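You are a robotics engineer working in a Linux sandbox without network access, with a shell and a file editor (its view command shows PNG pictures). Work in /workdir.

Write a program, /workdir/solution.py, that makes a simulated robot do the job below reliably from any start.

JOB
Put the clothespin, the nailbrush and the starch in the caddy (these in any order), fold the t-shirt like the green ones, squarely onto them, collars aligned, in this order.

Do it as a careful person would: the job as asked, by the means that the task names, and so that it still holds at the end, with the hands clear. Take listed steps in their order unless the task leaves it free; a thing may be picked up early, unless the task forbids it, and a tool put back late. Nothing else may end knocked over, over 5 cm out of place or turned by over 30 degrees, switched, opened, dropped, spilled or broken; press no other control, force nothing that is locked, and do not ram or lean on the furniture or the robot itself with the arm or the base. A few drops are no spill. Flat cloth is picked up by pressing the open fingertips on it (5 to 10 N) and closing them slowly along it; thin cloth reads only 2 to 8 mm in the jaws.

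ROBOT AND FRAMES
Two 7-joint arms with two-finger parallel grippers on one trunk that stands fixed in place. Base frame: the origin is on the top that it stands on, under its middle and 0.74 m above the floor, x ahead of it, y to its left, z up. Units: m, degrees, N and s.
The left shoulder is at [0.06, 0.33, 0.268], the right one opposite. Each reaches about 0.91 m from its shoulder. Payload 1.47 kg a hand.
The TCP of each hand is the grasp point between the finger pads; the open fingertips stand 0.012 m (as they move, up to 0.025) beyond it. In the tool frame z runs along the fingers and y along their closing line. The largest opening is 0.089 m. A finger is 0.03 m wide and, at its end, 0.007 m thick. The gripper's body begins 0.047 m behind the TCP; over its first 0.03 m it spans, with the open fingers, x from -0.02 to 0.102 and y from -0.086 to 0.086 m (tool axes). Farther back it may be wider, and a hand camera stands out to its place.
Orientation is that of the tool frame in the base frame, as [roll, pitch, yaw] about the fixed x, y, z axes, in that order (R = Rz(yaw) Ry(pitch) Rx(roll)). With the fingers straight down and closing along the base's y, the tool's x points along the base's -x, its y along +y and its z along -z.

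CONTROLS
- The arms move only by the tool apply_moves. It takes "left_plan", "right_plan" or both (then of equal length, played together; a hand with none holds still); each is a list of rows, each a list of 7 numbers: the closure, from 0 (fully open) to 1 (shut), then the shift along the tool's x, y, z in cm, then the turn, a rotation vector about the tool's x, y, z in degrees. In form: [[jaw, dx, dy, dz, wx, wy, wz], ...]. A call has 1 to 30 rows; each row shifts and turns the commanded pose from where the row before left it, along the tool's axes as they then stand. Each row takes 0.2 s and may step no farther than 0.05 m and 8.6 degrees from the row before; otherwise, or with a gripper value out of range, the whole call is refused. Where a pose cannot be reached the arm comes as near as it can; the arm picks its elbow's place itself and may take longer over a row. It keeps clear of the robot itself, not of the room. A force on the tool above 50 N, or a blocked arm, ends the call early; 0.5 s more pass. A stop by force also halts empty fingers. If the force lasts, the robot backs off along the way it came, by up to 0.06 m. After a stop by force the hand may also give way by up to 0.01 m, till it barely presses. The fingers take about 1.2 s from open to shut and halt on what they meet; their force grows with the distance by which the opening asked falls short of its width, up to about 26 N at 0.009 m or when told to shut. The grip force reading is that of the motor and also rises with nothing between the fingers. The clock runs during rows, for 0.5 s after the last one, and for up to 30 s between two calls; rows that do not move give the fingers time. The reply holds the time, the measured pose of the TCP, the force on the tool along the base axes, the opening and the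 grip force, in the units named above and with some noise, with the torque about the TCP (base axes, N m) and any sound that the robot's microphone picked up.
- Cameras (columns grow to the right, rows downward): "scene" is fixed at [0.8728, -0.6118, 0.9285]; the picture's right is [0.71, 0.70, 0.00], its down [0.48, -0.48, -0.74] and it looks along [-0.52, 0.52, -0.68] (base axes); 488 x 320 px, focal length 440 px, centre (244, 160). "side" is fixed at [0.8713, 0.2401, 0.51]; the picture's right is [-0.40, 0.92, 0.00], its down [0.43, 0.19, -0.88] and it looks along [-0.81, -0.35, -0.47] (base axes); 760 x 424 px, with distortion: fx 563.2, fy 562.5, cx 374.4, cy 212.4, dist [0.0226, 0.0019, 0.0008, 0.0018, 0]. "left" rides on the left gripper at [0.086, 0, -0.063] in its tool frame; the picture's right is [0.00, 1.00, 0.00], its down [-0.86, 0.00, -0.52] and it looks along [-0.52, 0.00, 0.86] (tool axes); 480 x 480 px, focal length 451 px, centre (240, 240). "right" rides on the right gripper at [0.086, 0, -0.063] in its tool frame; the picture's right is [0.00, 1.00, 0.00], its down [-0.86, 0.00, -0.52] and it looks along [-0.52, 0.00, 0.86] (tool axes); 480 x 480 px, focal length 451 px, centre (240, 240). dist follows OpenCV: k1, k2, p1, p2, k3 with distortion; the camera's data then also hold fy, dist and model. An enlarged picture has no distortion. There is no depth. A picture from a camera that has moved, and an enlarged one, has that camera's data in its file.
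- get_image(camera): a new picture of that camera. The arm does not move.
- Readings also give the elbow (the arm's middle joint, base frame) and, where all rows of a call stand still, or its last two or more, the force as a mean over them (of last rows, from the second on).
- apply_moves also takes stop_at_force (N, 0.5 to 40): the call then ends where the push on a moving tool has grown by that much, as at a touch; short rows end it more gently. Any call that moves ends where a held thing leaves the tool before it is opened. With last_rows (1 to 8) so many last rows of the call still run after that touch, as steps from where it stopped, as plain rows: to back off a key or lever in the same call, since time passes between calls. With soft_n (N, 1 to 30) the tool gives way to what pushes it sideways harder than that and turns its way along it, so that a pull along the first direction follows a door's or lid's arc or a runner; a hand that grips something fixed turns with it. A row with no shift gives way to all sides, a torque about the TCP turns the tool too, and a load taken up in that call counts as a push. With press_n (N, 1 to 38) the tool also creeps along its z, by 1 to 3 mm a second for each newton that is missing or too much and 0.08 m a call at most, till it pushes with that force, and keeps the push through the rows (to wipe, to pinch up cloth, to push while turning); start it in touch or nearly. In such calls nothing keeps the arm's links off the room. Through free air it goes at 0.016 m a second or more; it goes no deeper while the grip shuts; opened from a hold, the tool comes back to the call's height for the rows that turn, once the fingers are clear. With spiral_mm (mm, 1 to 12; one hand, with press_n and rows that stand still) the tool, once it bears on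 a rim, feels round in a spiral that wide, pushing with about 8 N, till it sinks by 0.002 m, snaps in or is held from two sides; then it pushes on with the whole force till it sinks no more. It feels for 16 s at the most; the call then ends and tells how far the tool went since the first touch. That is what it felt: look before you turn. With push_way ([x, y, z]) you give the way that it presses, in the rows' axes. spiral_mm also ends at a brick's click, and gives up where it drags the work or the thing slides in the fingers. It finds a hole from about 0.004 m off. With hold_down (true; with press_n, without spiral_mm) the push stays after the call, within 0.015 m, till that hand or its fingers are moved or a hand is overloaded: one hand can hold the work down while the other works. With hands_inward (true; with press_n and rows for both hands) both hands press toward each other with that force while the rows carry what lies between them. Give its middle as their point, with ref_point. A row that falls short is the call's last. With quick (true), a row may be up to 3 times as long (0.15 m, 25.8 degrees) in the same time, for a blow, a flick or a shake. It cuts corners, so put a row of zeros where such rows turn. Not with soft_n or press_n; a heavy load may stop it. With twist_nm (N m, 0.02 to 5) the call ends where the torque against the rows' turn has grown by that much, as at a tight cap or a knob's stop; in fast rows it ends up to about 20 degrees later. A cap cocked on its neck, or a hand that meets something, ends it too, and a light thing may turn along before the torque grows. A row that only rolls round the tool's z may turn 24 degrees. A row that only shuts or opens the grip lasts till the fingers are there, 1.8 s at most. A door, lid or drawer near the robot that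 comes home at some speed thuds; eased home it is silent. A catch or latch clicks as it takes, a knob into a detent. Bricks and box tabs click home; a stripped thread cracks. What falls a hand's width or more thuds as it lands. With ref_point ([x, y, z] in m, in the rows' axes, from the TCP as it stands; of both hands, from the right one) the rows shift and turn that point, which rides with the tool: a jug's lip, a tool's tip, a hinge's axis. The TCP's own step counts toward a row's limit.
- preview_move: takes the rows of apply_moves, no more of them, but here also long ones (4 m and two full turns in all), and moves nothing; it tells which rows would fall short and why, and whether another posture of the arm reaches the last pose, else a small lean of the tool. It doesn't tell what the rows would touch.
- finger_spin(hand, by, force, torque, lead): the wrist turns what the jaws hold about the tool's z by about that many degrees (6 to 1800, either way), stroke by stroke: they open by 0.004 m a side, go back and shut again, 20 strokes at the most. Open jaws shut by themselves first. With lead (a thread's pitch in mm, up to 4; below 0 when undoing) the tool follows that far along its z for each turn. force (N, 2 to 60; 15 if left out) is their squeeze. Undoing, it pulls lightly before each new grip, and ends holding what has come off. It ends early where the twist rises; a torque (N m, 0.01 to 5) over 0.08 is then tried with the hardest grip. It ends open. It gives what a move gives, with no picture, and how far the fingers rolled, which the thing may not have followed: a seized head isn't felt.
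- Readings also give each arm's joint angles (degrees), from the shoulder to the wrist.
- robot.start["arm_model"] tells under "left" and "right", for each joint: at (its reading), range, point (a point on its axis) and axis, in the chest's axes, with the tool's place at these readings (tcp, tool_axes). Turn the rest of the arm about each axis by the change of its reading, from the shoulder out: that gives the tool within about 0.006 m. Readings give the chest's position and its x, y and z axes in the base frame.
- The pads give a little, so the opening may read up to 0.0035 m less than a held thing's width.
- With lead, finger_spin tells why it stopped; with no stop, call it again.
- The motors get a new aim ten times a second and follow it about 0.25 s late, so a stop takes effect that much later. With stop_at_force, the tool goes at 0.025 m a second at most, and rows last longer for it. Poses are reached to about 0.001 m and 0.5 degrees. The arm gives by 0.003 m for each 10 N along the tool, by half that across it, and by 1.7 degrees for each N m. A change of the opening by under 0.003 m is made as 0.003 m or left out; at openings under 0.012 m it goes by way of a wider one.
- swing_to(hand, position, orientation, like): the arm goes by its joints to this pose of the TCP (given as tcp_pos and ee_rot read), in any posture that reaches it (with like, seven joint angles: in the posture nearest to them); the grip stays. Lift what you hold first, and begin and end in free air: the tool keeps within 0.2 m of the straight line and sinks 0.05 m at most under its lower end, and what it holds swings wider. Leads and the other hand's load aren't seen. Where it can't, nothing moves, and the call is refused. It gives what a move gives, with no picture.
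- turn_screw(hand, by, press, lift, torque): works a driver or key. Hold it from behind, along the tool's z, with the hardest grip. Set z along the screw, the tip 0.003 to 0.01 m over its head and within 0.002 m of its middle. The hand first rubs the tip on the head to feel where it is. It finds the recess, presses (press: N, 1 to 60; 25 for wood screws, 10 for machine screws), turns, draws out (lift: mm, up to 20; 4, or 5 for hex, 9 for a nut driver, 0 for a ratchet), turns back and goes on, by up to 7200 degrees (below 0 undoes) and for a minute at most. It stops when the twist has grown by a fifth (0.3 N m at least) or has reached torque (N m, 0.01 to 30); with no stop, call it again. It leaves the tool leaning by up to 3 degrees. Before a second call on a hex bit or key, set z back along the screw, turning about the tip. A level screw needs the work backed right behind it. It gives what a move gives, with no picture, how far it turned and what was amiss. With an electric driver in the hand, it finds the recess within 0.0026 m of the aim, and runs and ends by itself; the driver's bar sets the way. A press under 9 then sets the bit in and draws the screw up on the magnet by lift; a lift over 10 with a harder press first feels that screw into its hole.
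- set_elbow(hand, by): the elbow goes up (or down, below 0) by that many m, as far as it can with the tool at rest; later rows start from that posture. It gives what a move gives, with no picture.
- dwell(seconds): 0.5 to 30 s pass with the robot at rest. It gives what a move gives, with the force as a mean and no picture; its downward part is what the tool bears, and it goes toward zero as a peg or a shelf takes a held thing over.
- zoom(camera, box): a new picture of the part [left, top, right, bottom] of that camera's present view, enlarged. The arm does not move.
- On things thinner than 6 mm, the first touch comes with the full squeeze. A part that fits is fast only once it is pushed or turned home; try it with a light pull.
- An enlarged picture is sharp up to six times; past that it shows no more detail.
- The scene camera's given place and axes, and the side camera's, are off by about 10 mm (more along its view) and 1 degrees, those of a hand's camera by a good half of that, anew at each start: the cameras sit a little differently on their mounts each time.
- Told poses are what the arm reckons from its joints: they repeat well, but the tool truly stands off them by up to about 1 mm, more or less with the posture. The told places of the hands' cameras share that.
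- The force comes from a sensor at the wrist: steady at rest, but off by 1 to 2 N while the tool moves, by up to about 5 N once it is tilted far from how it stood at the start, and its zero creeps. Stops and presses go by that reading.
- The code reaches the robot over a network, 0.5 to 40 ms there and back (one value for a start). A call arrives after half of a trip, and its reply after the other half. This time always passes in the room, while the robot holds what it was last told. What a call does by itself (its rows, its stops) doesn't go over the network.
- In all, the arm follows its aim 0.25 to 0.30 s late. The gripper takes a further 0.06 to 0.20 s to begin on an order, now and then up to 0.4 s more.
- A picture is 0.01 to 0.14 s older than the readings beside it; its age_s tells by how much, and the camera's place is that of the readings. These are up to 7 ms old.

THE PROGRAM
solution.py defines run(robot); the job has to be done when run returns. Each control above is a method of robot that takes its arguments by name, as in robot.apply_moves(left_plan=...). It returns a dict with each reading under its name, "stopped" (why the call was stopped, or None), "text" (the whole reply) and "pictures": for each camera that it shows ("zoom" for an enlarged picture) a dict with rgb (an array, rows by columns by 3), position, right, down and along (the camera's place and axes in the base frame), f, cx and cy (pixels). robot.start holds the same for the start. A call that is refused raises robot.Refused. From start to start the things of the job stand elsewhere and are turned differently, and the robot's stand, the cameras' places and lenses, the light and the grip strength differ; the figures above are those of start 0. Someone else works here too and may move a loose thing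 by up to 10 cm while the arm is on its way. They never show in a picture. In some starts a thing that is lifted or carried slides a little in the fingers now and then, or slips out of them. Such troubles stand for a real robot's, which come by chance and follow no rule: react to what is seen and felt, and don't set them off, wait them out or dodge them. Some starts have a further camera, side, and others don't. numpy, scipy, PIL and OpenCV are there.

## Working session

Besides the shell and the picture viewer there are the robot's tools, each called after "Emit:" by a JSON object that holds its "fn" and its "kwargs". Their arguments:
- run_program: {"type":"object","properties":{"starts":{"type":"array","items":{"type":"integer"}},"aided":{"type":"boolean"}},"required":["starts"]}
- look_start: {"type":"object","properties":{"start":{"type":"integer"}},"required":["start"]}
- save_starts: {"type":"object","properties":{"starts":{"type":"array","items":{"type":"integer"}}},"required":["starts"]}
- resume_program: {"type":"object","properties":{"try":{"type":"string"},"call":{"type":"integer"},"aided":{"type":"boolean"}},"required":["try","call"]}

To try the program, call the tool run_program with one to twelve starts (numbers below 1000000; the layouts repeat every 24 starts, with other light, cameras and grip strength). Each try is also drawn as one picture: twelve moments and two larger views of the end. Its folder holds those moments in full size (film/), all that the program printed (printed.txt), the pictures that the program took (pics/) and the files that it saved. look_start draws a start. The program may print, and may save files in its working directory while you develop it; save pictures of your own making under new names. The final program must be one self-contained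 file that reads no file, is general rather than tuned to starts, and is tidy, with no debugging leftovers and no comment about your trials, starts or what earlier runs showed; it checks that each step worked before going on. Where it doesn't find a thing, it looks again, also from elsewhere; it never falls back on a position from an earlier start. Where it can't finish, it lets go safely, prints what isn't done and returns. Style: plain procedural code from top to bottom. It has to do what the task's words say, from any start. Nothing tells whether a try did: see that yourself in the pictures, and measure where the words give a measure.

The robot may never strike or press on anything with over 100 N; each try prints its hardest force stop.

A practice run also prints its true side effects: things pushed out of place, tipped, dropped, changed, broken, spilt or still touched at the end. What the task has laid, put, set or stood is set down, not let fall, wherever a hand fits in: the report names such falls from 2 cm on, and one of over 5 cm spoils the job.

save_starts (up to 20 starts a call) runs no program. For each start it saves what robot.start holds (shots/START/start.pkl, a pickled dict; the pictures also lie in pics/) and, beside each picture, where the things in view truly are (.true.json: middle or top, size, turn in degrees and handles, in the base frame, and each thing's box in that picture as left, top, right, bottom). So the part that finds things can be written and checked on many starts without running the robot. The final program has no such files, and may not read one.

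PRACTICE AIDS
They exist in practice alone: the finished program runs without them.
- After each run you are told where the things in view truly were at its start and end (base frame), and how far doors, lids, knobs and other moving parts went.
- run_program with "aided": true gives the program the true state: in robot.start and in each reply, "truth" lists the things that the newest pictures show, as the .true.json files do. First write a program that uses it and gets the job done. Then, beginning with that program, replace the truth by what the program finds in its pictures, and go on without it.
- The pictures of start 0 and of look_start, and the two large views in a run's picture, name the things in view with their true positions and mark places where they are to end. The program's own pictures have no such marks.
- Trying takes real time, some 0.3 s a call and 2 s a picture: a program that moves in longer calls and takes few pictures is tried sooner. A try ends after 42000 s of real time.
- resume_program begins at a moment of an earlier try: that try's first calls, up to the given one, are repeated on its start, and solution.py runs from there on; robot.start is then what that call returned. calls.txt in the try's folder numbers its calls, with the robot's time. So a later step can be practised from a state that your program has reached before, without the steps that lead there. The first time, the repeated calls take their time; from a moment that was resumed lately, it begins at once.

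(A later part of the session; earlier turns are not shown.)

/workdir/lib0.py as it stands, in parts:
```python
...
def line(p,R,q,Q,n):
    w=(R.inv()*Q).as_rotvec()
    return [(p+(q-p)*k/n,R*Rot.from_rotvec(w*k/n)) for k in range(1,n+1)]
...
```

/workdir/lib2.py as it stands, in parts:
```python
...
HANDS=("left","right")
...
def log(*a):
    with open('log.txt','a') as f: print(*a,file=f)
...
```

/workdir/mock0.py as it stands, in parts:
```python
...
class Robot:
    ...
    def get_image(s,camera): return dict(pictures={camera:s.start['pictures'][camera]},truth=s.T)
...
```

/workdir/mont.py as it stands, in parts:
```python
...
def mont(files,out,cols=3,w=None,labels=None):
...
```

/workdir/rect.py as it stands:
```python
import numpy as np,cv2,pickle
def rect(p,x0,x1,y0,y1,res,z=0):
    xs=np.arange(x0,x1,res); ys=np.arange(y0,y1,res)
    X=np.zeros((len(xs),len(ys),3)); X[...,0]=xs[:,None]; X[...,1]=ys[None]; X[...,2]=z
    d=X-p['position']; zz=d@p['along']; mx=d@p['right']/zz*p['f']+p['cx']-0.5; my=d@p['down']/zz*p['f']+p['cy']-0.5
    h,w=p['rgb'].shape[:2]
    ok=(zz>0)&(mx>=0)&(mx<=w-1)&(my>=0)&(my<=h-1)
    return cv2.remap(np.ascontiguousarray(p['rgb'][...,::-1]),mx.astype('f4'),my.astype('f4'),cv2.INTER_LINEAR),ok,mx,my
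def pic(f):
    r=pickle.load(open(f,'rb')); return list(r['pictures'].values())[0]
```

View /workdir/view/cal0.png

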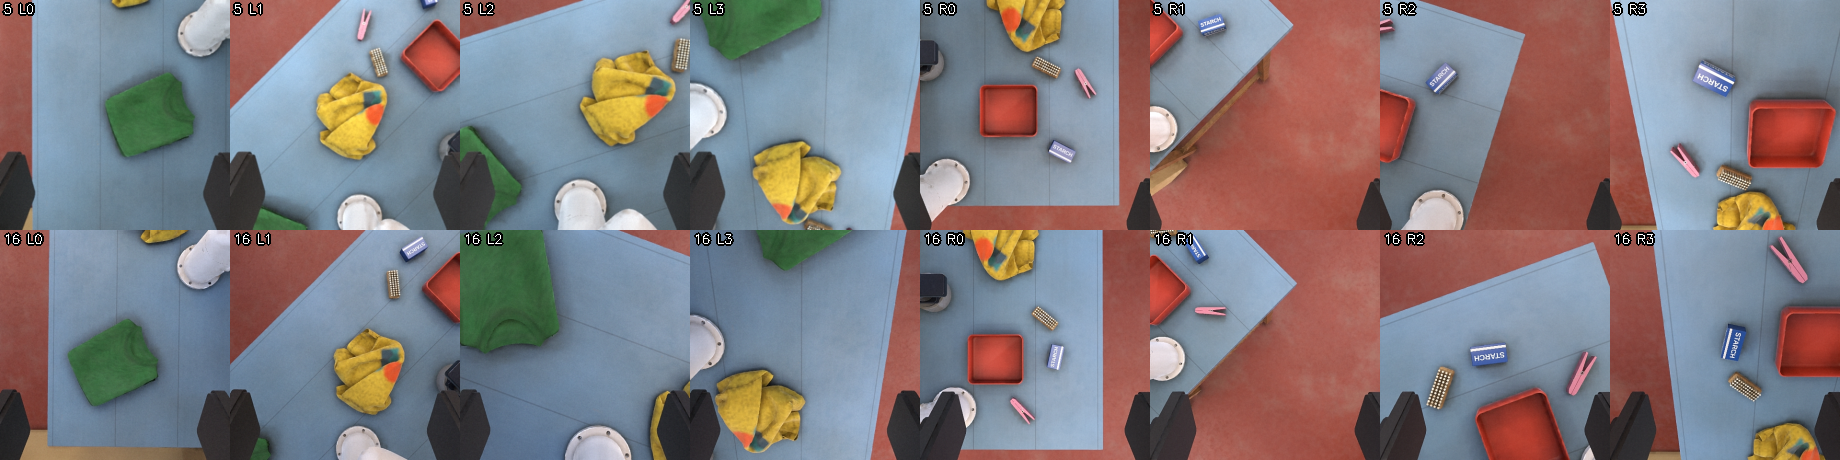

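```bash
cd /workdir; cat > cal.py <<'E'
import numpy as np,cv2,itertools,time
from scipy.optimize import least_squares
from scipy.spatial.transform import Rotation as Rot
from rect import pic
RES=0.0015
def frame(p,m):
    A=np.array([p['right'],p['down'],p['along']],float).T
    return np.array(p['position'])+A@m[:3], A@Rot.from_rotvec(m[3:]).as_matrix()
def top(p,m,z,box=(-0.1,0.7,-0.7,0.9)):
    c,A=frame(p,m); x,y=np.meshgrid(np.arange(box[0],box[1],RES),np.arange(box[2],box[3],RES),indexing='ij')
    d=(np.dstack([x,y,0*x+z])-c)@A; u=d[...,0]/d[...,2]*p['f']+p['cx']-.5; v=d[...,1]/d[...,2]*p['f']+p['cy']-.5
    ok=(d[...,2]>0)&(u>1)&(u<478)&(v>1)&(v<478)&~((v>310)&(abs(u-240)>140))
    return cv2.remap(p['rgb'],u.astype('f4'),v.astype('f4'),cv2.INTER_LINEAR),ok,d/d[...,2:]
def calibrate(views,verbose=False):
    tops=[top(p,np.zeros(6),0.02) for h,p in views]; pairs=[]
    k=10; s=16
    for i,j in itertools.combinations(range(len(views)),2):
        (a,oa,da),(b,ob,db)=tops[i],tops[j]
        m=cv2.erode(oa.astype('u1'),np.ones((2*k+1,)*2))&cv2.erode(ob.astype('u1'),np.ones((2*(k+s)+1,)*2),borderValue=0)
        ga,gb=[np.log(x.astype('f4').sum(2)+30) for x in(a,b)]
        ga,gb=[cv2.GaussianBlur(g,(0,0),0.8)-cv2.GaussianBlur(g,(0,0),5) for g in(ga,gb)]
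        cs=cv2.goodFeaturesToTrack(ga,80,0.02,7,mask=m,blockSize=7)
        ra,rb=[],[]
        for c,r in ([] if cs is None else cs[:,0].astype(int)):
            n=cv2.matchTemplate(gb[r-k-s:r+k+s+1,c-k-s:c+k+s+1],ga[r-k:r+k+1,c-k:c+k+1],cv2.TM_CCOEFF_NORMED)
            y,x=np.unravel_index(n.argmax(),n.shape)
            if n[y,x]<0.8 or min(y,x)<1 or max(y,x)>2*s-1: continue
            fy=(n[y+1,x]-n[y-1,x])/(2*(2*n[y,x]-n[y+1,x]-n[y-1,x])); fx=(n[y,x+1]-n[y,x-1])/(2*(2*n[y,x]-n[y,x+1]-n[y,x-1]))
            R,C=r+y-s,c+x-s
            ra.append(da[r,c]); rb.append(db[R,C]+fy*(db[R+1,C]-db[R,C])+fx*(db[R,C+1]-db[R,C]))
        if ra: pairs.append((i,j,np.array(ra),np.array(rb)))
    scale=np.tile([0.005]*3+[0.009]*3,2)
    def res(x):
        M=(x*scale).reshape(2,6); F=[frame(p,M[h]) for h,p in views]; out=[x*0.5]
        for i,j,ra,rb in pairs:
            u=ra@F[i][1].T; v=rb@F[j][1].T; n=np.cross(u,v)
            out.append(n@(F[i][0]-F[j][0])/np.linalg.norm(n,axis=1)/0.0007)
        return np.concatenate(out)
    o=least_squares(res,np.zeros(12),loss='soft_l1'); o=least_squares(res,o.x,loss='cauchy')
    if verbose: print({(i,j):len(a) for i,j,a,b in pairs},'med',np.median(abs(res(o.x*0)[12:]))*.7,np.median(abs(o.fun[12:]))*.7,'\n sd',np.sqrt(np.diag(np.linalg.inv(o.jac.T@o.jac))).round(2))
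    return (o.x*scale).reshape(2,6)
if __name__=='__main__':
    import pickle
    L=pickle.load(open('layouts.pkl','rb'))
    for s in (0,1,3,5,6,7,9,11,12,15,16):
        views=[(int(n[0]=='R'),pic(f'runs/004_start{s}/{n}.pkl')) for n in 'L0 L1 L2 L3 R0 R1 R2 R3'.split()]
        t=time.time(); M=calibrate(views,True); print(s,round(time.time()-t,1),(M[:,:3]*1000).round(1).tolist(),np.degrees(M[:,3:]).round(2).tolist())
        for name,z,test,c in (('caddy',0.042,lambda r,g,b:(r>1.7*g)&(r>1.7*b),L[s]['caddy']['centre']),('pile',0.035,lambda r,g,b:(g>1.3*r)&(g>1.25*b),L[s]['folded green t-shirt']['centre'])):
          for vi,(h,p) in enumerate(views):
            out=[]
            for m in (np.zeros(6),M[h]):
                box=(c[0]-.14,c[0]+.14,c[1]-.14,c[1]+.14); im,ok,_=top(p,m,z,box)
                k=test(*im.astype(float).transpose(2,0,1))&ok
                n,lab,st,ce=cv2.connectedComponentsWithStats(k.astype('u1'))
                if n<2 or ok.mean()<0.95 or lab[93,93]==0: break
                (y,x),wh,_=cv2.minAreaRect(np.argwhere(lab==lab[93,93])[:,::-1].astype('f4'))
                out.append(((np.array([x,y])*RES-.14)*1000).round(1).tolist()+(np.sort(wh)*RES*1000).round().tolist())
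            if len(out)==2: print('   ',name,vi,*out)
E
python3 cal.py
```

```text
{(0, 1): 3, (0, 2): 12, (0, 3): 6, (1, 2): 3, (1, 3): 21, (1, 4): 35, (1, 5): 8, (1, 6): 6, (1, 7): 12, (2, 3): 4, (3, 4): 8, (3, 7): 6, (4, 5): 7, (4, 6): 18, (4, 7): 22, (5, 6): 14, (5, 7): 14, (6, 7): 20} med 1.6474999895323614 0.40854265892491326 
 sd [0.44 0.29 0.26 0.29 0.39 0.09 0.25 0.12 0.21 0.16 0.25 0.07]
0 1.3 [[-1.0, -1.9, -8.9], [-2.3, 0.7, -12.4]] [[-0.18, 0.2, -0.34], [0.03, 0.15, 0.01]]
    pile 0 [8.5, 3.5, 184.0, 222.0] [6.0, 2.7, 188.0, 225.0]
{(0, 1): 9, (0, 2): 16, (0, 3): 12, (1, 2): 8, (1, 3): 26, (1, 4): 19, (1, 5): 1, (1, 6): 8, (1, 7): 8, (2, 3): 5, (3, 4): 1, (4, 5): 8, (4, 6): 20, (4, 7): 10, (5, 6): 8, (5, 7): 6, (6, 7): 14} med 9.310044966491002 0.4244249666160852 
 sd [0.36 0.18 0.28 0.2  0.35 0.08 0.34 0.21 0.31 0.21 0.35 0.09]
1 1.2 [[-0.1, -0.5, -6.5], [-7.2, 1.8, -2.5]] [[-0.09, 0.64, -0.87], [0.14, -0.49, -0.05]]
    pile 0 [7.2, 5.5, 186.0, 216.0] [1.6, 5.1, 190.0, 219.0]
    pile 2 [-1.4, 5.0, 179.0, 215.0] [1.2, 2.1, 182.0, 218.0]
{(0, 1): 5, (0, 2): 13, (0, 3): 20, (1, 2): 3, (1, 3): 7, (1, 4): 7, (1, 6): 4, (1, 7): 1, (2, 3): 14, (3, 4): 7, (3, 7): 6, (4, 5): 16, (4, 6): 19, (4, 7): 16, (5, 6): 19, (5, 7): 40, (6, 7): 26} med 3.1424230999787848 0.5734775715048359 
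 sd [0.12 0.07 0.31 0.04 0.12 0.14 0.31 0.15 0.18 0.18 0.32 0.08]
3 1.4 [[3.0, 1.3, -4.8], [-2.3, -1.7, 2.9]] [[0.54, -0.26, 0.04], [-0.52, 0.02, 0.3]]
    pile 3 [3.0, -4.4, 199.0, 221.0] [3.6, -1.3, 199.0, 223.0]
{(0, 1): 4, (0, 2): 7, (0, 3): 5, (1, 2): 46, (1, 3): 28, (1, 4): 41, (1, 5): 1, (1, 6): 4, (1, 7): 12, (2, 3): 36, (2, 4): 3, (3, 4): 4, (4, 5): 6, (4, 6): 9, (4, 7): 23, (5, 6): 15, (5, 7): 12, (6, 7): 18} med 3.6584420397996897 0.518995934222046 
 sd [0.51 0.32 0.49 0.27 0.48 0.13 0.31 0.35 0.32 0.35 0.34 0.1 ]
5 1.2 [[-4.0, 6.4, -7.0], [2.5, 0.3, 8.5]] [[-0.03, 0.19, -0.14], [0.22, 0.16, 0.4]]
    caddy 4 [-6.5, -5.0, 138.0, 153.0] [-0.5, -2.8, 136.0, 150.0]
    pile 0 [3.9, -5.0, 182.0, 222.0] [5.0, 0.8, 184.0, 224.0]
{(0, 1): 6, (0, 2): 10, (0, 3): 26, (1, 2): 39, (1, 3): 9, (1, 4): 14, (1, 5): 3, (1, 6): 4, (1, 7): 10, (2, 3): 15, (2, 4): 5, (2, 7): 3, (4, 5): 2, (4, 6): 15, (4, 7): 15, (5, 6): 7, (5, 7): 8, (6, 7): 16} med 3.846882116150279 0.33852854272366206 
 sd [0.29 0.14 0.41 0.09 0.29 0.08 0.37 0.37 0.34 0.4  0.39 0.11]
6 1.3 [[7.4, 1.1, 13.7], [-2.5, -0.5, 15.4]] [[0.28, 0.07, -0.34], [0.21, 0.34, 0.16]]
    caddy 4 [-1.3, -1.3, 136.0, 152.0] [1.0, 1.0, 132.0, 147.0]
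    pile 0 [11.5, 2.5, 180.0, 222.0] [4.7, -2.0, 177.0, 218.0]
{(0, 1): 4, (0, 2): 8, (0, 3): 20, (1, 2): 25, (1, 3): 15, (1, 4): 1, (1, 6): 1, (1, 7): 2, (2, 3): 18, (4, 5): 4, (4, 6): 10, (4, 7): 15, (5, 6): 6, (5, 7): 1, (6, 7): 11} med 5.616612551001719 0.35327297095306576 
 sd [0.31 0.23 0.49 0.24 0.31 0.12 0.4  0.33 0.53 0.24 0.4  0.21]
7 1.0 [[-2.2, 0.3, -0.3], [0.3, 3.0, 2.0]] [[-0.9, -0.3, 0.33], [-0.74, 0.37, 0.65]]
    caddy 4 [-5.1, 9.7, 135.0, 150.0] [-0.5, 0.3, 134.0, 147.0]
    pile 0 [-3.5, -6.6, 189.0, 219.0] [1.4, 3.2, 189.0, 220.0]
{(0, 1): 1, (0, 2): 2, (0, 3): 11, (1, 2): 14, (1, 3): 2, (1, 4): 6, (1, 7): 1, (2, 3): 3, (2, 4): 1, (3, 4): 1, (4, 5): 11, (4, 6): 16, (4, 7): 22, (5, 6): 34, (5, 7): 18, (6, 7): 26} med 4.559400203441829 0.47885880728820696 
 sd [0.38 0.53 0.48 0.51 0.37 0.26 0.04 0.18 0.24 0.19 0.05 0.08]
9 1.1 [[-6.7, 7.0, 11.7], [3.9, -0.5, -11.4]] [[0.42, -0.22, -0.58], [-0.52, 0.18, 0.16]]
    pile 2 [2.8, -8.4, 188.0, 228.0] [1.7, -0.9, 183.0, 222.0]
    pile 3 [12.3, 8.6, 200.0, 225.0] [3.3, 4.5, 195.0, 220.0]
{(0, 1): 5, (0, 2): 15, (0, 3): 29, (1, 2): 42, (1, 3): 26, (1, 4): 8, (1, 5): 2, (1, 6): 3, (1, 7): 4, (2, 3): 38, (2, 4): 2, (2, 7): 1, (4, 5): 8, (4, 6): 10, (4, 7): 19, (5, 6): 11, (5, 7): 6, (6, 7): 16} med 3.4928218850006 0.4778354031014835 
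 sd [0.26 0.19 0.41 0.21 0.25 0.11 0.4  0.52 0.35 0.56 0.42 0.2 ]
11 1.1 [[0.3, 5.4, -1.8], [1.0, 0.4, 1.0]] [[0.09, -0.51, 0.14], [-0.17, 0.03, 0.07]]
    caddy 4 [-1.7, -0.7, 135.0, 150.0] [-0.6, -2.9, 135.0, 151.0]
    caddy 7 [0.7, -5.0, 136.0, 154.0] [-0.5, -3.2, 136.0, 154.0]
    pile 0 [-2.5, -5.7, 182.0, 220.0] [2.7, -1.0, 182.0, 221.0]
{(0, 1): 2, (0, 2): 49, (0, 3): 3, (1, 3): 4, (1, 4): 23, (1, 5): 3, (1, 6): 1, (1, 7): 4, (2, 3): 1, (3, 4): 2, (3, 7): 1, (4, 5): 9, (4, 6): 20, (4, 7): 27, (5, 6): 18, (5, 7): 21, (6, 7): 22} med 2.4122841879207457 0.5119941721422157 
 sd [0.31 0.25 0.37 0.27 0.31 0.11 0.31 0.14 0.32 0.18 0.32 0.1 ]
12 1.0 [[-2.5, -0.2, 0.1], [3.4, 1.8, -10.1]] [[-1.13, 0.6, -0.36], [0.3, -0.29, -0.09]]
    caddy 4 [0.3, 1.0, 132.0, 146.0] [-0.5, 1.0, 135.0, 147.0]
    pile 0 [6.2, -11.0, 186.0, 220.0] [3.5, 3.0, 186.0, 223.0]
{(0, 1): 3, (0, 2): 4, (0, 3): 4, (1, 2): 59, (1, 3): 60, (1, 4): 3, (1, 5): 3, (1, 6): 1, (1, 7): 2, (2, 3): 53, (2, 4): 1, (2, 5): 2, (2, 6): 2, (3, 5): 1, (3, 6): 1, (4, 5): 4, (4, 6): 9, (4, 7): 9, (5, 6): 15, (5, 7): 13, (6, 7): 11} med 0.5778397727345216 0.3825432898600488 
 sd [1.29 0.73 3.83 0.55 1.   0.34 1.42 1.   3.8  0.77 1.21 0.42]
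15 1.2 [[0.2, -3.0, -52.2], [-5.9, 13.2, -57.6]] [[-0.8, -0.09, 0.31], [-0.52, 0.02, 0.93]]Traceback (most recent call last):
  File "/workdir/cal.py", line 48, in <module>
    for name,z,test,c in (('caddy',0.042,lambda r,g,b:(r>1.7*g)&(r>1.7*b),L[s]['caddy']['centre']),('pile',0.035,lambda r,g,b:(g>1.3*r)&(g>1.25*b),L[s]['folded green t-shirt']['centre'])):
                                                                                                                                                   ~~~~^^^^^^^^^^^^^^^^^^^^^^^^
KeyError: 'folded green t-shirt'
```

```bash
cd /workdir; cat > /tmp/a.py <<'E'
import glob,sys; sys.path.insert(0,'/workdir')
from rect import *; from mont import mont
fs=glob.glob('runs/00[45]_*/[LR]*.pkl')+glob.glob('runs/006*/*_flat_left.pkl')
H=np.zeros((500,600)); H0=H.copy(); T=[]
for f in fs:
    p=pic(f); im=cv2.GaussianBlur(p['rgb'].astype('f4'),(0,0),1)+2
    u=np.log(im[...,0]/im[...,1]); v=np.log(im[...,2]/im[...,1]); l=np.log(im[...,1])
    t=(u<0.12)&(v>-0.03)&(l>4.2)&(v-u>0.08)
    if t.mean()<0.1: continue
    m=[np.median(x[t]) for x in(u,v,l)]; T.append(m)
    for h,(a,b) in((H,m[:2]),(H0,(-0.28,0.18))):
        h+=np.histogram2d((v-b)[l>3.4],(u-a)[l>3.4],bins=(500,600),range=((-2,0.5),(-1,2)))[0]
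T=np.array(T); print(len(T),np.percentile(T,[0,2,10,50,90,98,100],axis=0).round(2))
ims=[]
for h in(H,H0):
    i=cv2.applyColorMap((np.log1p(h)/np.log1p(h).max()*255).astype('u1'),cv2.COLORMAP_TURBO)
    for a in np.arange(-1,2,0.25): cv2.line(i,(int((a+1)*200),0),(int((a+1)*200),500),(90,90,90)); cv2.putText(i,f'{a}',(int((a+1)*200),495),0,.35,(255,255,255))
    for a in np.arange(-2,.5,0.25): cv2.line(i,(0,int((a+2)*200)),(600,int((a+2)*200)),(90,90,90)); cv2.putText(i,f'{a}',(0,int((a+2)*200)),0,.35,(255,255,255))
    ims.append(i)
mont(ims,'view/col.png',2,850,['per picture','fixed'])
E
python3 /tmp/a.py
```

```text
148 [[-0.27  0.03  4.55]
 [-0.27  0.03  4.66]
 [-0.2   0.06  4.79]
 [-0.16  0.1   4.97]
 [-0.11  0.16  5.1 ]
 [-0.1   0.2   5.19]
 [-0.09  0.21  5.24]]
```

View /workdir/view/col.png

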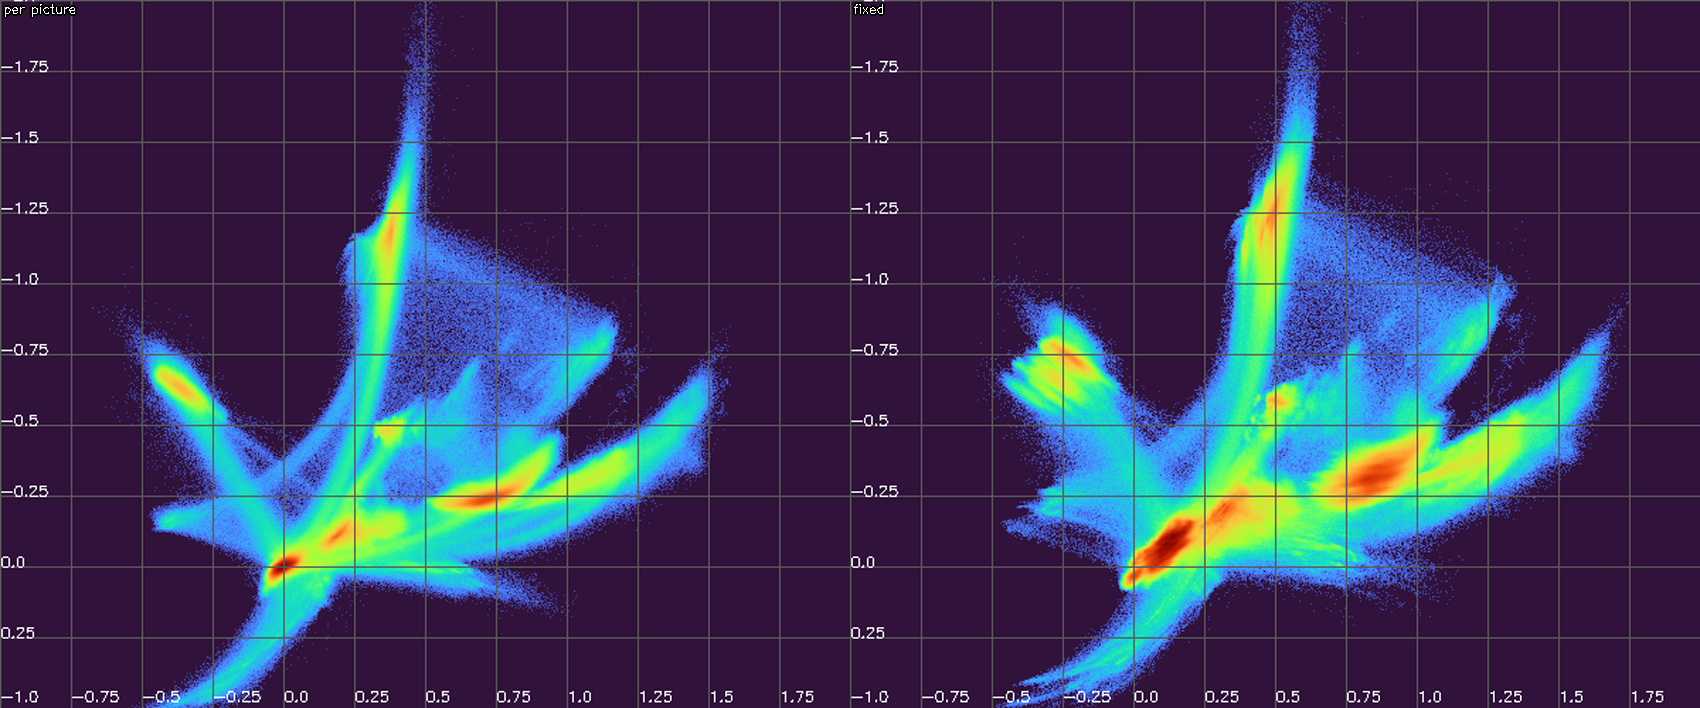

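```bash
cd /workdir; cat > /tmp/a.py <<'E'
import glob,sys; sys.path.insert(0,'/workdir')
from rect import *; from mont import mont
L=pickle.load(open('layouts.pkl','rb'))
ims=[];lab=[]
for name in('starch','nailbrush','clothespin'):
  n=0
  for f in sorted(glob.glob('runs/00[45]_*/R*.pkl')):
    s=int(f.split('start')[1].split('/')[0]); c=L[s][name]['centre']
    im,ok,mx,my=rect(pic(f),c[0]-.06,c[0]+.06,c[1]-.06,c[1]+.06,0.0011,c[2])
    if ok.all() and n<(48 if name=='starch' else 32): ims.append(im);lab.append(f'{s}{f[-6:-4]}'); n+=1
mont(ims,'view/items.png',16,None,lab)
E
python3 /tmp/a.py
```

```text
(no output)
```

View /workdir/view/items.png

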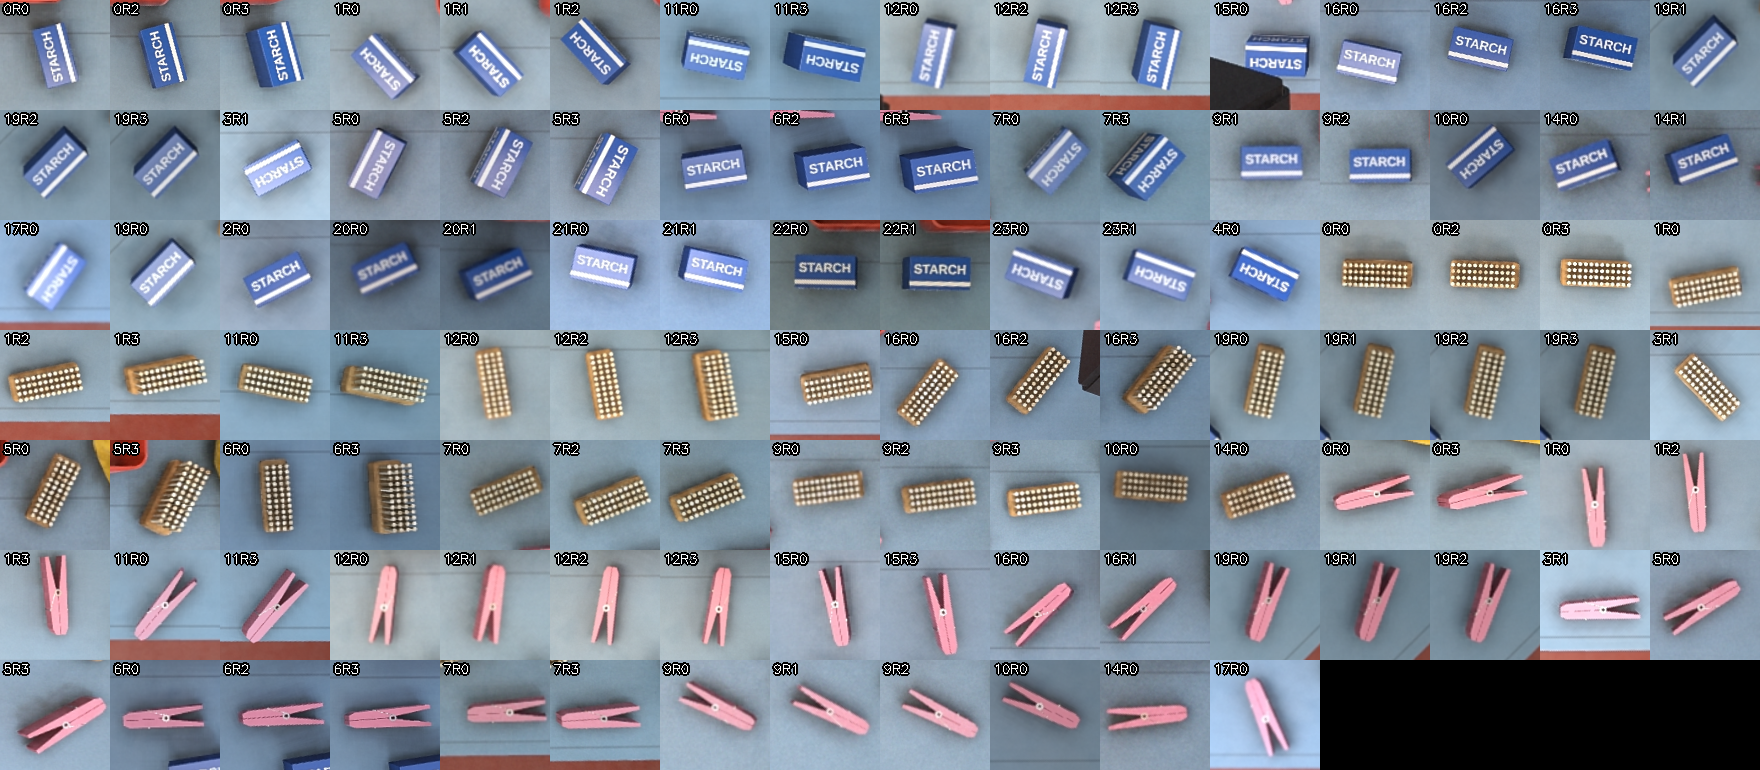

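```bash
cd /workdir; mkdir -p src; cat > src/a_head.py <<'E'
import itertools

import cv2
import numpy as np
from scipy.optimize import least_squares
from scipy.spatial.transform import Rotation

LEFT, RIGHT = HANDS = ("left", "right")
SHOULDER = {LEFT: np.array([0.06, 0.33]), RIGHT: np.array([0.06, -0.33])}
SHOULDER_Z = 0.268
CAMERA_IN_TOOL = np.array([0.086, 0.0, -0.063])
FINGERS_DOWN = Rotation.from_euler("xyz", [180, 0, 180], degrees=True)
MAX_OPENING = 0.089
TIP = 0.025  # the fingertips stand this far beyond the TCP at small openings

# Length, width and height of the rigid things.
SIZE = {
    "starch": (0.066, 0.036, 0.026),
    "nailbrush": (0.078, 0.030, 0.024),
    "clothespin": (0.085, 0.022, 0.016),
    "caddy": (0.150, 0.135, 0.042),
    "pile": (0.225, 0.189, 0.036),
}

# The robot, its last readings, the openings asked and the camera mount errors.
state = {}


# ---------------------------------------------------------------- geometry

def unit(v):
    return np.asarray(v, float) / max(np.linalg.norm(v), 1e-9)


def direction(degrees):
    return np.array([np.cos(np.radians(degrees)), np.sin(np.radians(degrees))])


def angle_of(v):
    return np.degrees(np.arctan2(v[1], v[0]))


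def left_of(v):
    return np.array([-v[1], v[0]])


def distance(a, b):
    return float(np.linalg.norm(np.asarray(a)[:2] - np.asarray(b)[:2]))


def box_along(points, axis):
    """Middle, length and width of the box round the points that lies along axis."""
    axes = np.array([axis, left_of(axis)])
    low, high = (points @ axes.T).min(0), (points @ axes.T).max(0)
    return (low + high) / 2 @ axes, *(high - low)


def tightest_axis(points):
    """The long direction of the smallest rectangle round the points."""
    _, (a, b), turn = cv2.minAreaRect(np.float32(points * 1000))
    return direction(turn if a > b else turn + 90)


def area_of(polygon):
    return cv2.contourArea(np.float32(polygon))


def depth_in(polygon, point):
    """Distance of the point from the polygon's edge, below zero outside."""
    return cv2.pointPolygonTest(np.float32(polygon * 1000), tuple(map(float, point[:2] * 1000)), True) / 1000


E
cat > src/c_see.py <<'E'
# ---------------------------------------------------------------- pictures

def colour_masks(rgb):
    """Masks of the known colours, judged against the table's blue in the same picture."""
    logs = np.log(cv2.GaussianBlur(np.float32(rgb), (0, 0), 0.8) + 2)
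    red, blue, light = logs[..., 0] - logs[..., 1], logs[..., 2] - logs[..., 1], logs[..., 1]
    bluish = (red < 0.05) & (blue > -0.03) & (blue < 0.3) & (blue - red > 0.08) & (light > 4.2)
    white = [np.median(c[bluish]) for c in (red, blue, light)] if bluish.mean() > 0.03 else (-0.16, 0.1, 4.9)
    red, blue, light = red - white[0], blue - white[1], light - white[2]
    masks = {
        "table": (np.hypot(red, blue) < 0.11) & (light > -0.5),
        "yellow": (blue < -0.66) & (red > 0.05) & (red < 0.6 - 0.6 * (blue + 1)) & (red < -0.6 * blue),
        "sun": (blue < -0.58) & (red > 0.7) & (red < -1.9 * blue),
        "teal": (red < -0.2) & (blue > -0.3) & (blue < -0.05),
        "pile": (red < -0.12) & (blue < -0.38),
        "caddy": (red > 0.72) & (blue > -0.5 * red) & (blue < -0.1),
        "starch": (blue + 0.6 * red > 0.075) & (red < 0.2) & (blue > 0.02),
        "clothespin": (red > 0.2) & (blue > -0.03 - 0.06 * red),
        "nailbrush": (red > 0.2) & (blue < -0.22) & (blue < -0.6 * red) & (blue > -2 * red),
    }
    return {name: np.uint8(mask & (light > -1.9)) for name, mask in masks.items()}


def look(hand):
    view = dict(state["robot"].get_image(camera=hand)["pictures"][hand], hand=hand)
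    view["masks"] = colour_masks(view["rgb"])
    return view


def camera(view, mount=None):
    """Place and axes of the view's camera, corrected for how it sits on its mount."""
    mount = state["mount"][view["hand"]] if mount is None else mount
    axes = np.array([view["right"], view["down"], view["along"]], float).T
    return np.array(view["position"]) + axes @ mount[:3], axes @ Rotation.from_rotvec(mount[3:]).as_matrix()


def pixel_rays(view, pixels):
    centre = np.array([view["cx"], view["cy"]]) - 0.5
    return np.column_stack([(pixels - centre) / view["f"], np.ones(len(pixels))])


def on_plane(view, pixels, z):
    place, axes = camera(view)
    rays = pixel_rays(view, pixels) @ axes.T
    return place[:2] + rays[:, :2] * (place[2] - z) / np.maximum(-rays[:, 2:], 0.05)


def outlines(view, mask, z, bridge=0.0):
    """Outlines of a mask's patches on the plane at height z, the largest first."""
    mask = cv2.morphologyEx(mask, cv2.MORPH_OPEN, np.ones((2, 2)), anchor=(0, 0))
    mask = np.roll(mask, (1, 1), (0, 1))
    size = 2 * int(bridge / 2 * view["f"] / (view["position"][2] - z)) + 1
    disc = cv2.getStructuringElement(cv2.MORPH_ELLIPSE, (size, size))
    contours, _ = cv2.findContours(cv2.morphologyEx(mask, cv2.MORPH_CLOSE, disc),
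                                   cv2.RETR_EXTERNAL, cv2.CHAIN_APPROX_NONE)
    return sorted((on_plane(view, c[:, 0], z) for c in contours if len(c) > 20), key=area_of, reverse=True)


def find_thing(view, name, slack=0.02):
    """Middle and long axis of the patch that has this thing's colour and size, or None."""
    length, width, height = SIZE[name]
    z = height if name in ("caddy", "pile") else height / 2
    best = None
    for outline in outlines(view, view["masks"][name], z, 0.016):
        axis = tightest_axis(outline)
        if name == "clothespin":
            hull = cv2.convexHull(np.float32(outline * 1000))
            m = cv2.moments(hull)
            axis = direction(np.degrees(np.arctan2(2 * m["mu11"], m["mu20"] - m["mu02"])) / 2)
        middle, a, b = box_along(outline, axis)
        misfit = max(abs(a - length), abs(b - width))
        if misfit < slack and area_of(outline) > 0.4 * length * width:
            best, slack = dict(middle=middle, axis=axis, outline=outline, misfit=misfit), misfit
    return best


E
cat > /tmp/t.py <<'E'
import glob,sys,pickle; sys.path.insert(0,'/workdir')
from rect import pic
exec(open('src/a_head.py').read()+open('src/c_see.py').read())
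state['mount']={h:np.zeros(6) for h in HANDS}
L=pickle.load(open('layouts.pkl','rb'))
from collections import Counter
C=Counter()
for f in sorted(glob.glob('runs/00[45]_*/[LR]*.pkl')):
    s=int(f.split('start')[1].split('/')[0]); v=dict(pic(f),hand='left'); v['masks']=colour_masks(v['rgb'])
    for name in SIZE:
        t=L[s].get({'pile':'folded green t-shirt'}.get(name,name))
        if not t: continue
        c=np.array(t['centre']); pl,ax=camera(v); d=(c-pl)@ax; u=d[:2]/d[2]*v['f']; k=SIZE[name][0]*0.6/d[2]*v['f']
        vis=abs(u).max()<240-k and not(u[1]>70-k and abs(u[0])>140-k)
        r=find_thing(v,name)
        if r is None:
            if vis: print('MISS',f,name,[(box_along(o,tightest_axis(o))[1:]) for o in outlines(v,v['masks'][name],0.02,0.016) if distance(o.mean(0),c)<0.06][:2])
            continue
        e=distance(r['middle'],c); a=(angle_of(r['axis'])-t['yaw']-(90 if name in('caddy','pile') else 0)+90)%180-90
        C[name]+=1
        if e>0.02 or abs(a)>8: print('BAD',f,name,round(e,3),round(a,1),r['middle'].round(2),round(r['misfit'],3),vis)
print(C)
E
python3 /tmp/t.py
```

```text
BAD runs/004_start0/R3.pkl caddy 0.017 -89.9 [ 0.2  -0.19] 0.014 False
BAD runs/004_start1/R2.pkl caddy 0.346 -19.8 [ 0.52 -0.12] 0.001 False
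BAD runs/004_start1/R3.pkl caddy 0.011 -89.6 [ 0.2  -0.19] 0.013 False
BAD runs/004_start11/R3.pkl nailbrush 0.295 -78.1 [0.58 0.16] 0.009 True
BAD runs/004_start12/L1.pkl starch 0.504 -32.2 [ 0.03 -0.01] 0.011 False
BAD runs/004_start15/L1.pkl starch 0.59 48.0 [ 0.02 -0.01] 0.014 False
BAD runs/004_start15/L2.pkl caddy 0.007 10.3 [ 0.34 -0.12] 0.012 False
BAD runs/004_start15/L3.pkl caddy 0.01 11.6 [ 0.35 -0.12] 0.01 False
BAD runs/004_start15/R3.pkl starch 0.012 38.1 [ 0.53 -0.29] 0.007 False
BAD runs/004_start16/R1.pkl nailbrush 0.03 -6.1 [ 0.32 -0.1 ] 0.008 False
BAD runs/004_start16/R3.pkl caddy 0.012 -89.2 [ 0.2  -0.19] 0.01 False
BAD runs/004_start19/L1.pkl nailbrush 0.801 -11.7 [0.05 0.62] 0.009 False
BAD runs/004_start19/L2.pkl nailbrush 0.8 -11.5 [0.05 0.62] 0.008 False
BAD runs/004_start19/L3.pkl nailbrush 0.797 -12.5 [0.05 0.61] 0.007 False
BAD runs/004_start3/L1.pkl starch 0.64 18.1 [ 0.02 -0.  ] 0.003 False
BAD runs/004_start3/R2.pkl nailbrush 0.253 84.5 [ 0.2  -0.22] 0.019 False
BAD runs/004_start5/L0.pkl nailbrush 0.886 -64.2 [0.55 0.84] 0.016 False
BAD runs/004_start5/L1.pkl starch 0.415 -17.6 [ 0.03 -0.02] 0.013 False
MISS runs/004_start5/R3.pkl nailbrush [(np.float64(0.09620991919455235), np.float64(0.0455177186153399))]
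BAD runs/004_start6/R3.pkl nailbrush 0.257 -3.8 [0.58 0.17] 0.015 True
BAD runs/004_start7/L0.pkl nailbrush 1.058 -21.0 [0.55 0.84] 0.009 False
BAD runs/004_start7/L1.pkl starch 0.407 -2.7 [ 0.02 -0.01] 0.01 True
BAD runs/005_start10/L0.pkl nailbrush 0.769 -85.1 [0.57 0.79] 0.005 False
BAD runs/005_start14/L0.pkl nailbrush 0.834 72.1 [0.58 0.8 ] 0.017 False
BAD runs/005_start17/L0.pkl nailbrush 0.966 83.9 [0.58 0.8 ] 0.016 False
BAD runs/005_start19/L0.pkl nailbrush 0.763 13.3 [0.09 0.6 ] 0.003 False
BAD runs/005_start2/L0.pkl nailbrush 0.823 88.1 [0.57 0.8 ] 0.009 False
BAD runs/005_start4/L0.pkl nailbrush 1.052 -74.2 [0.57 0.79] 0.008 False
Counter({'nailbrush': 75, 'starch': 65, 'clothespin': 65, 'caddy': 49, 'pile': 20})
```

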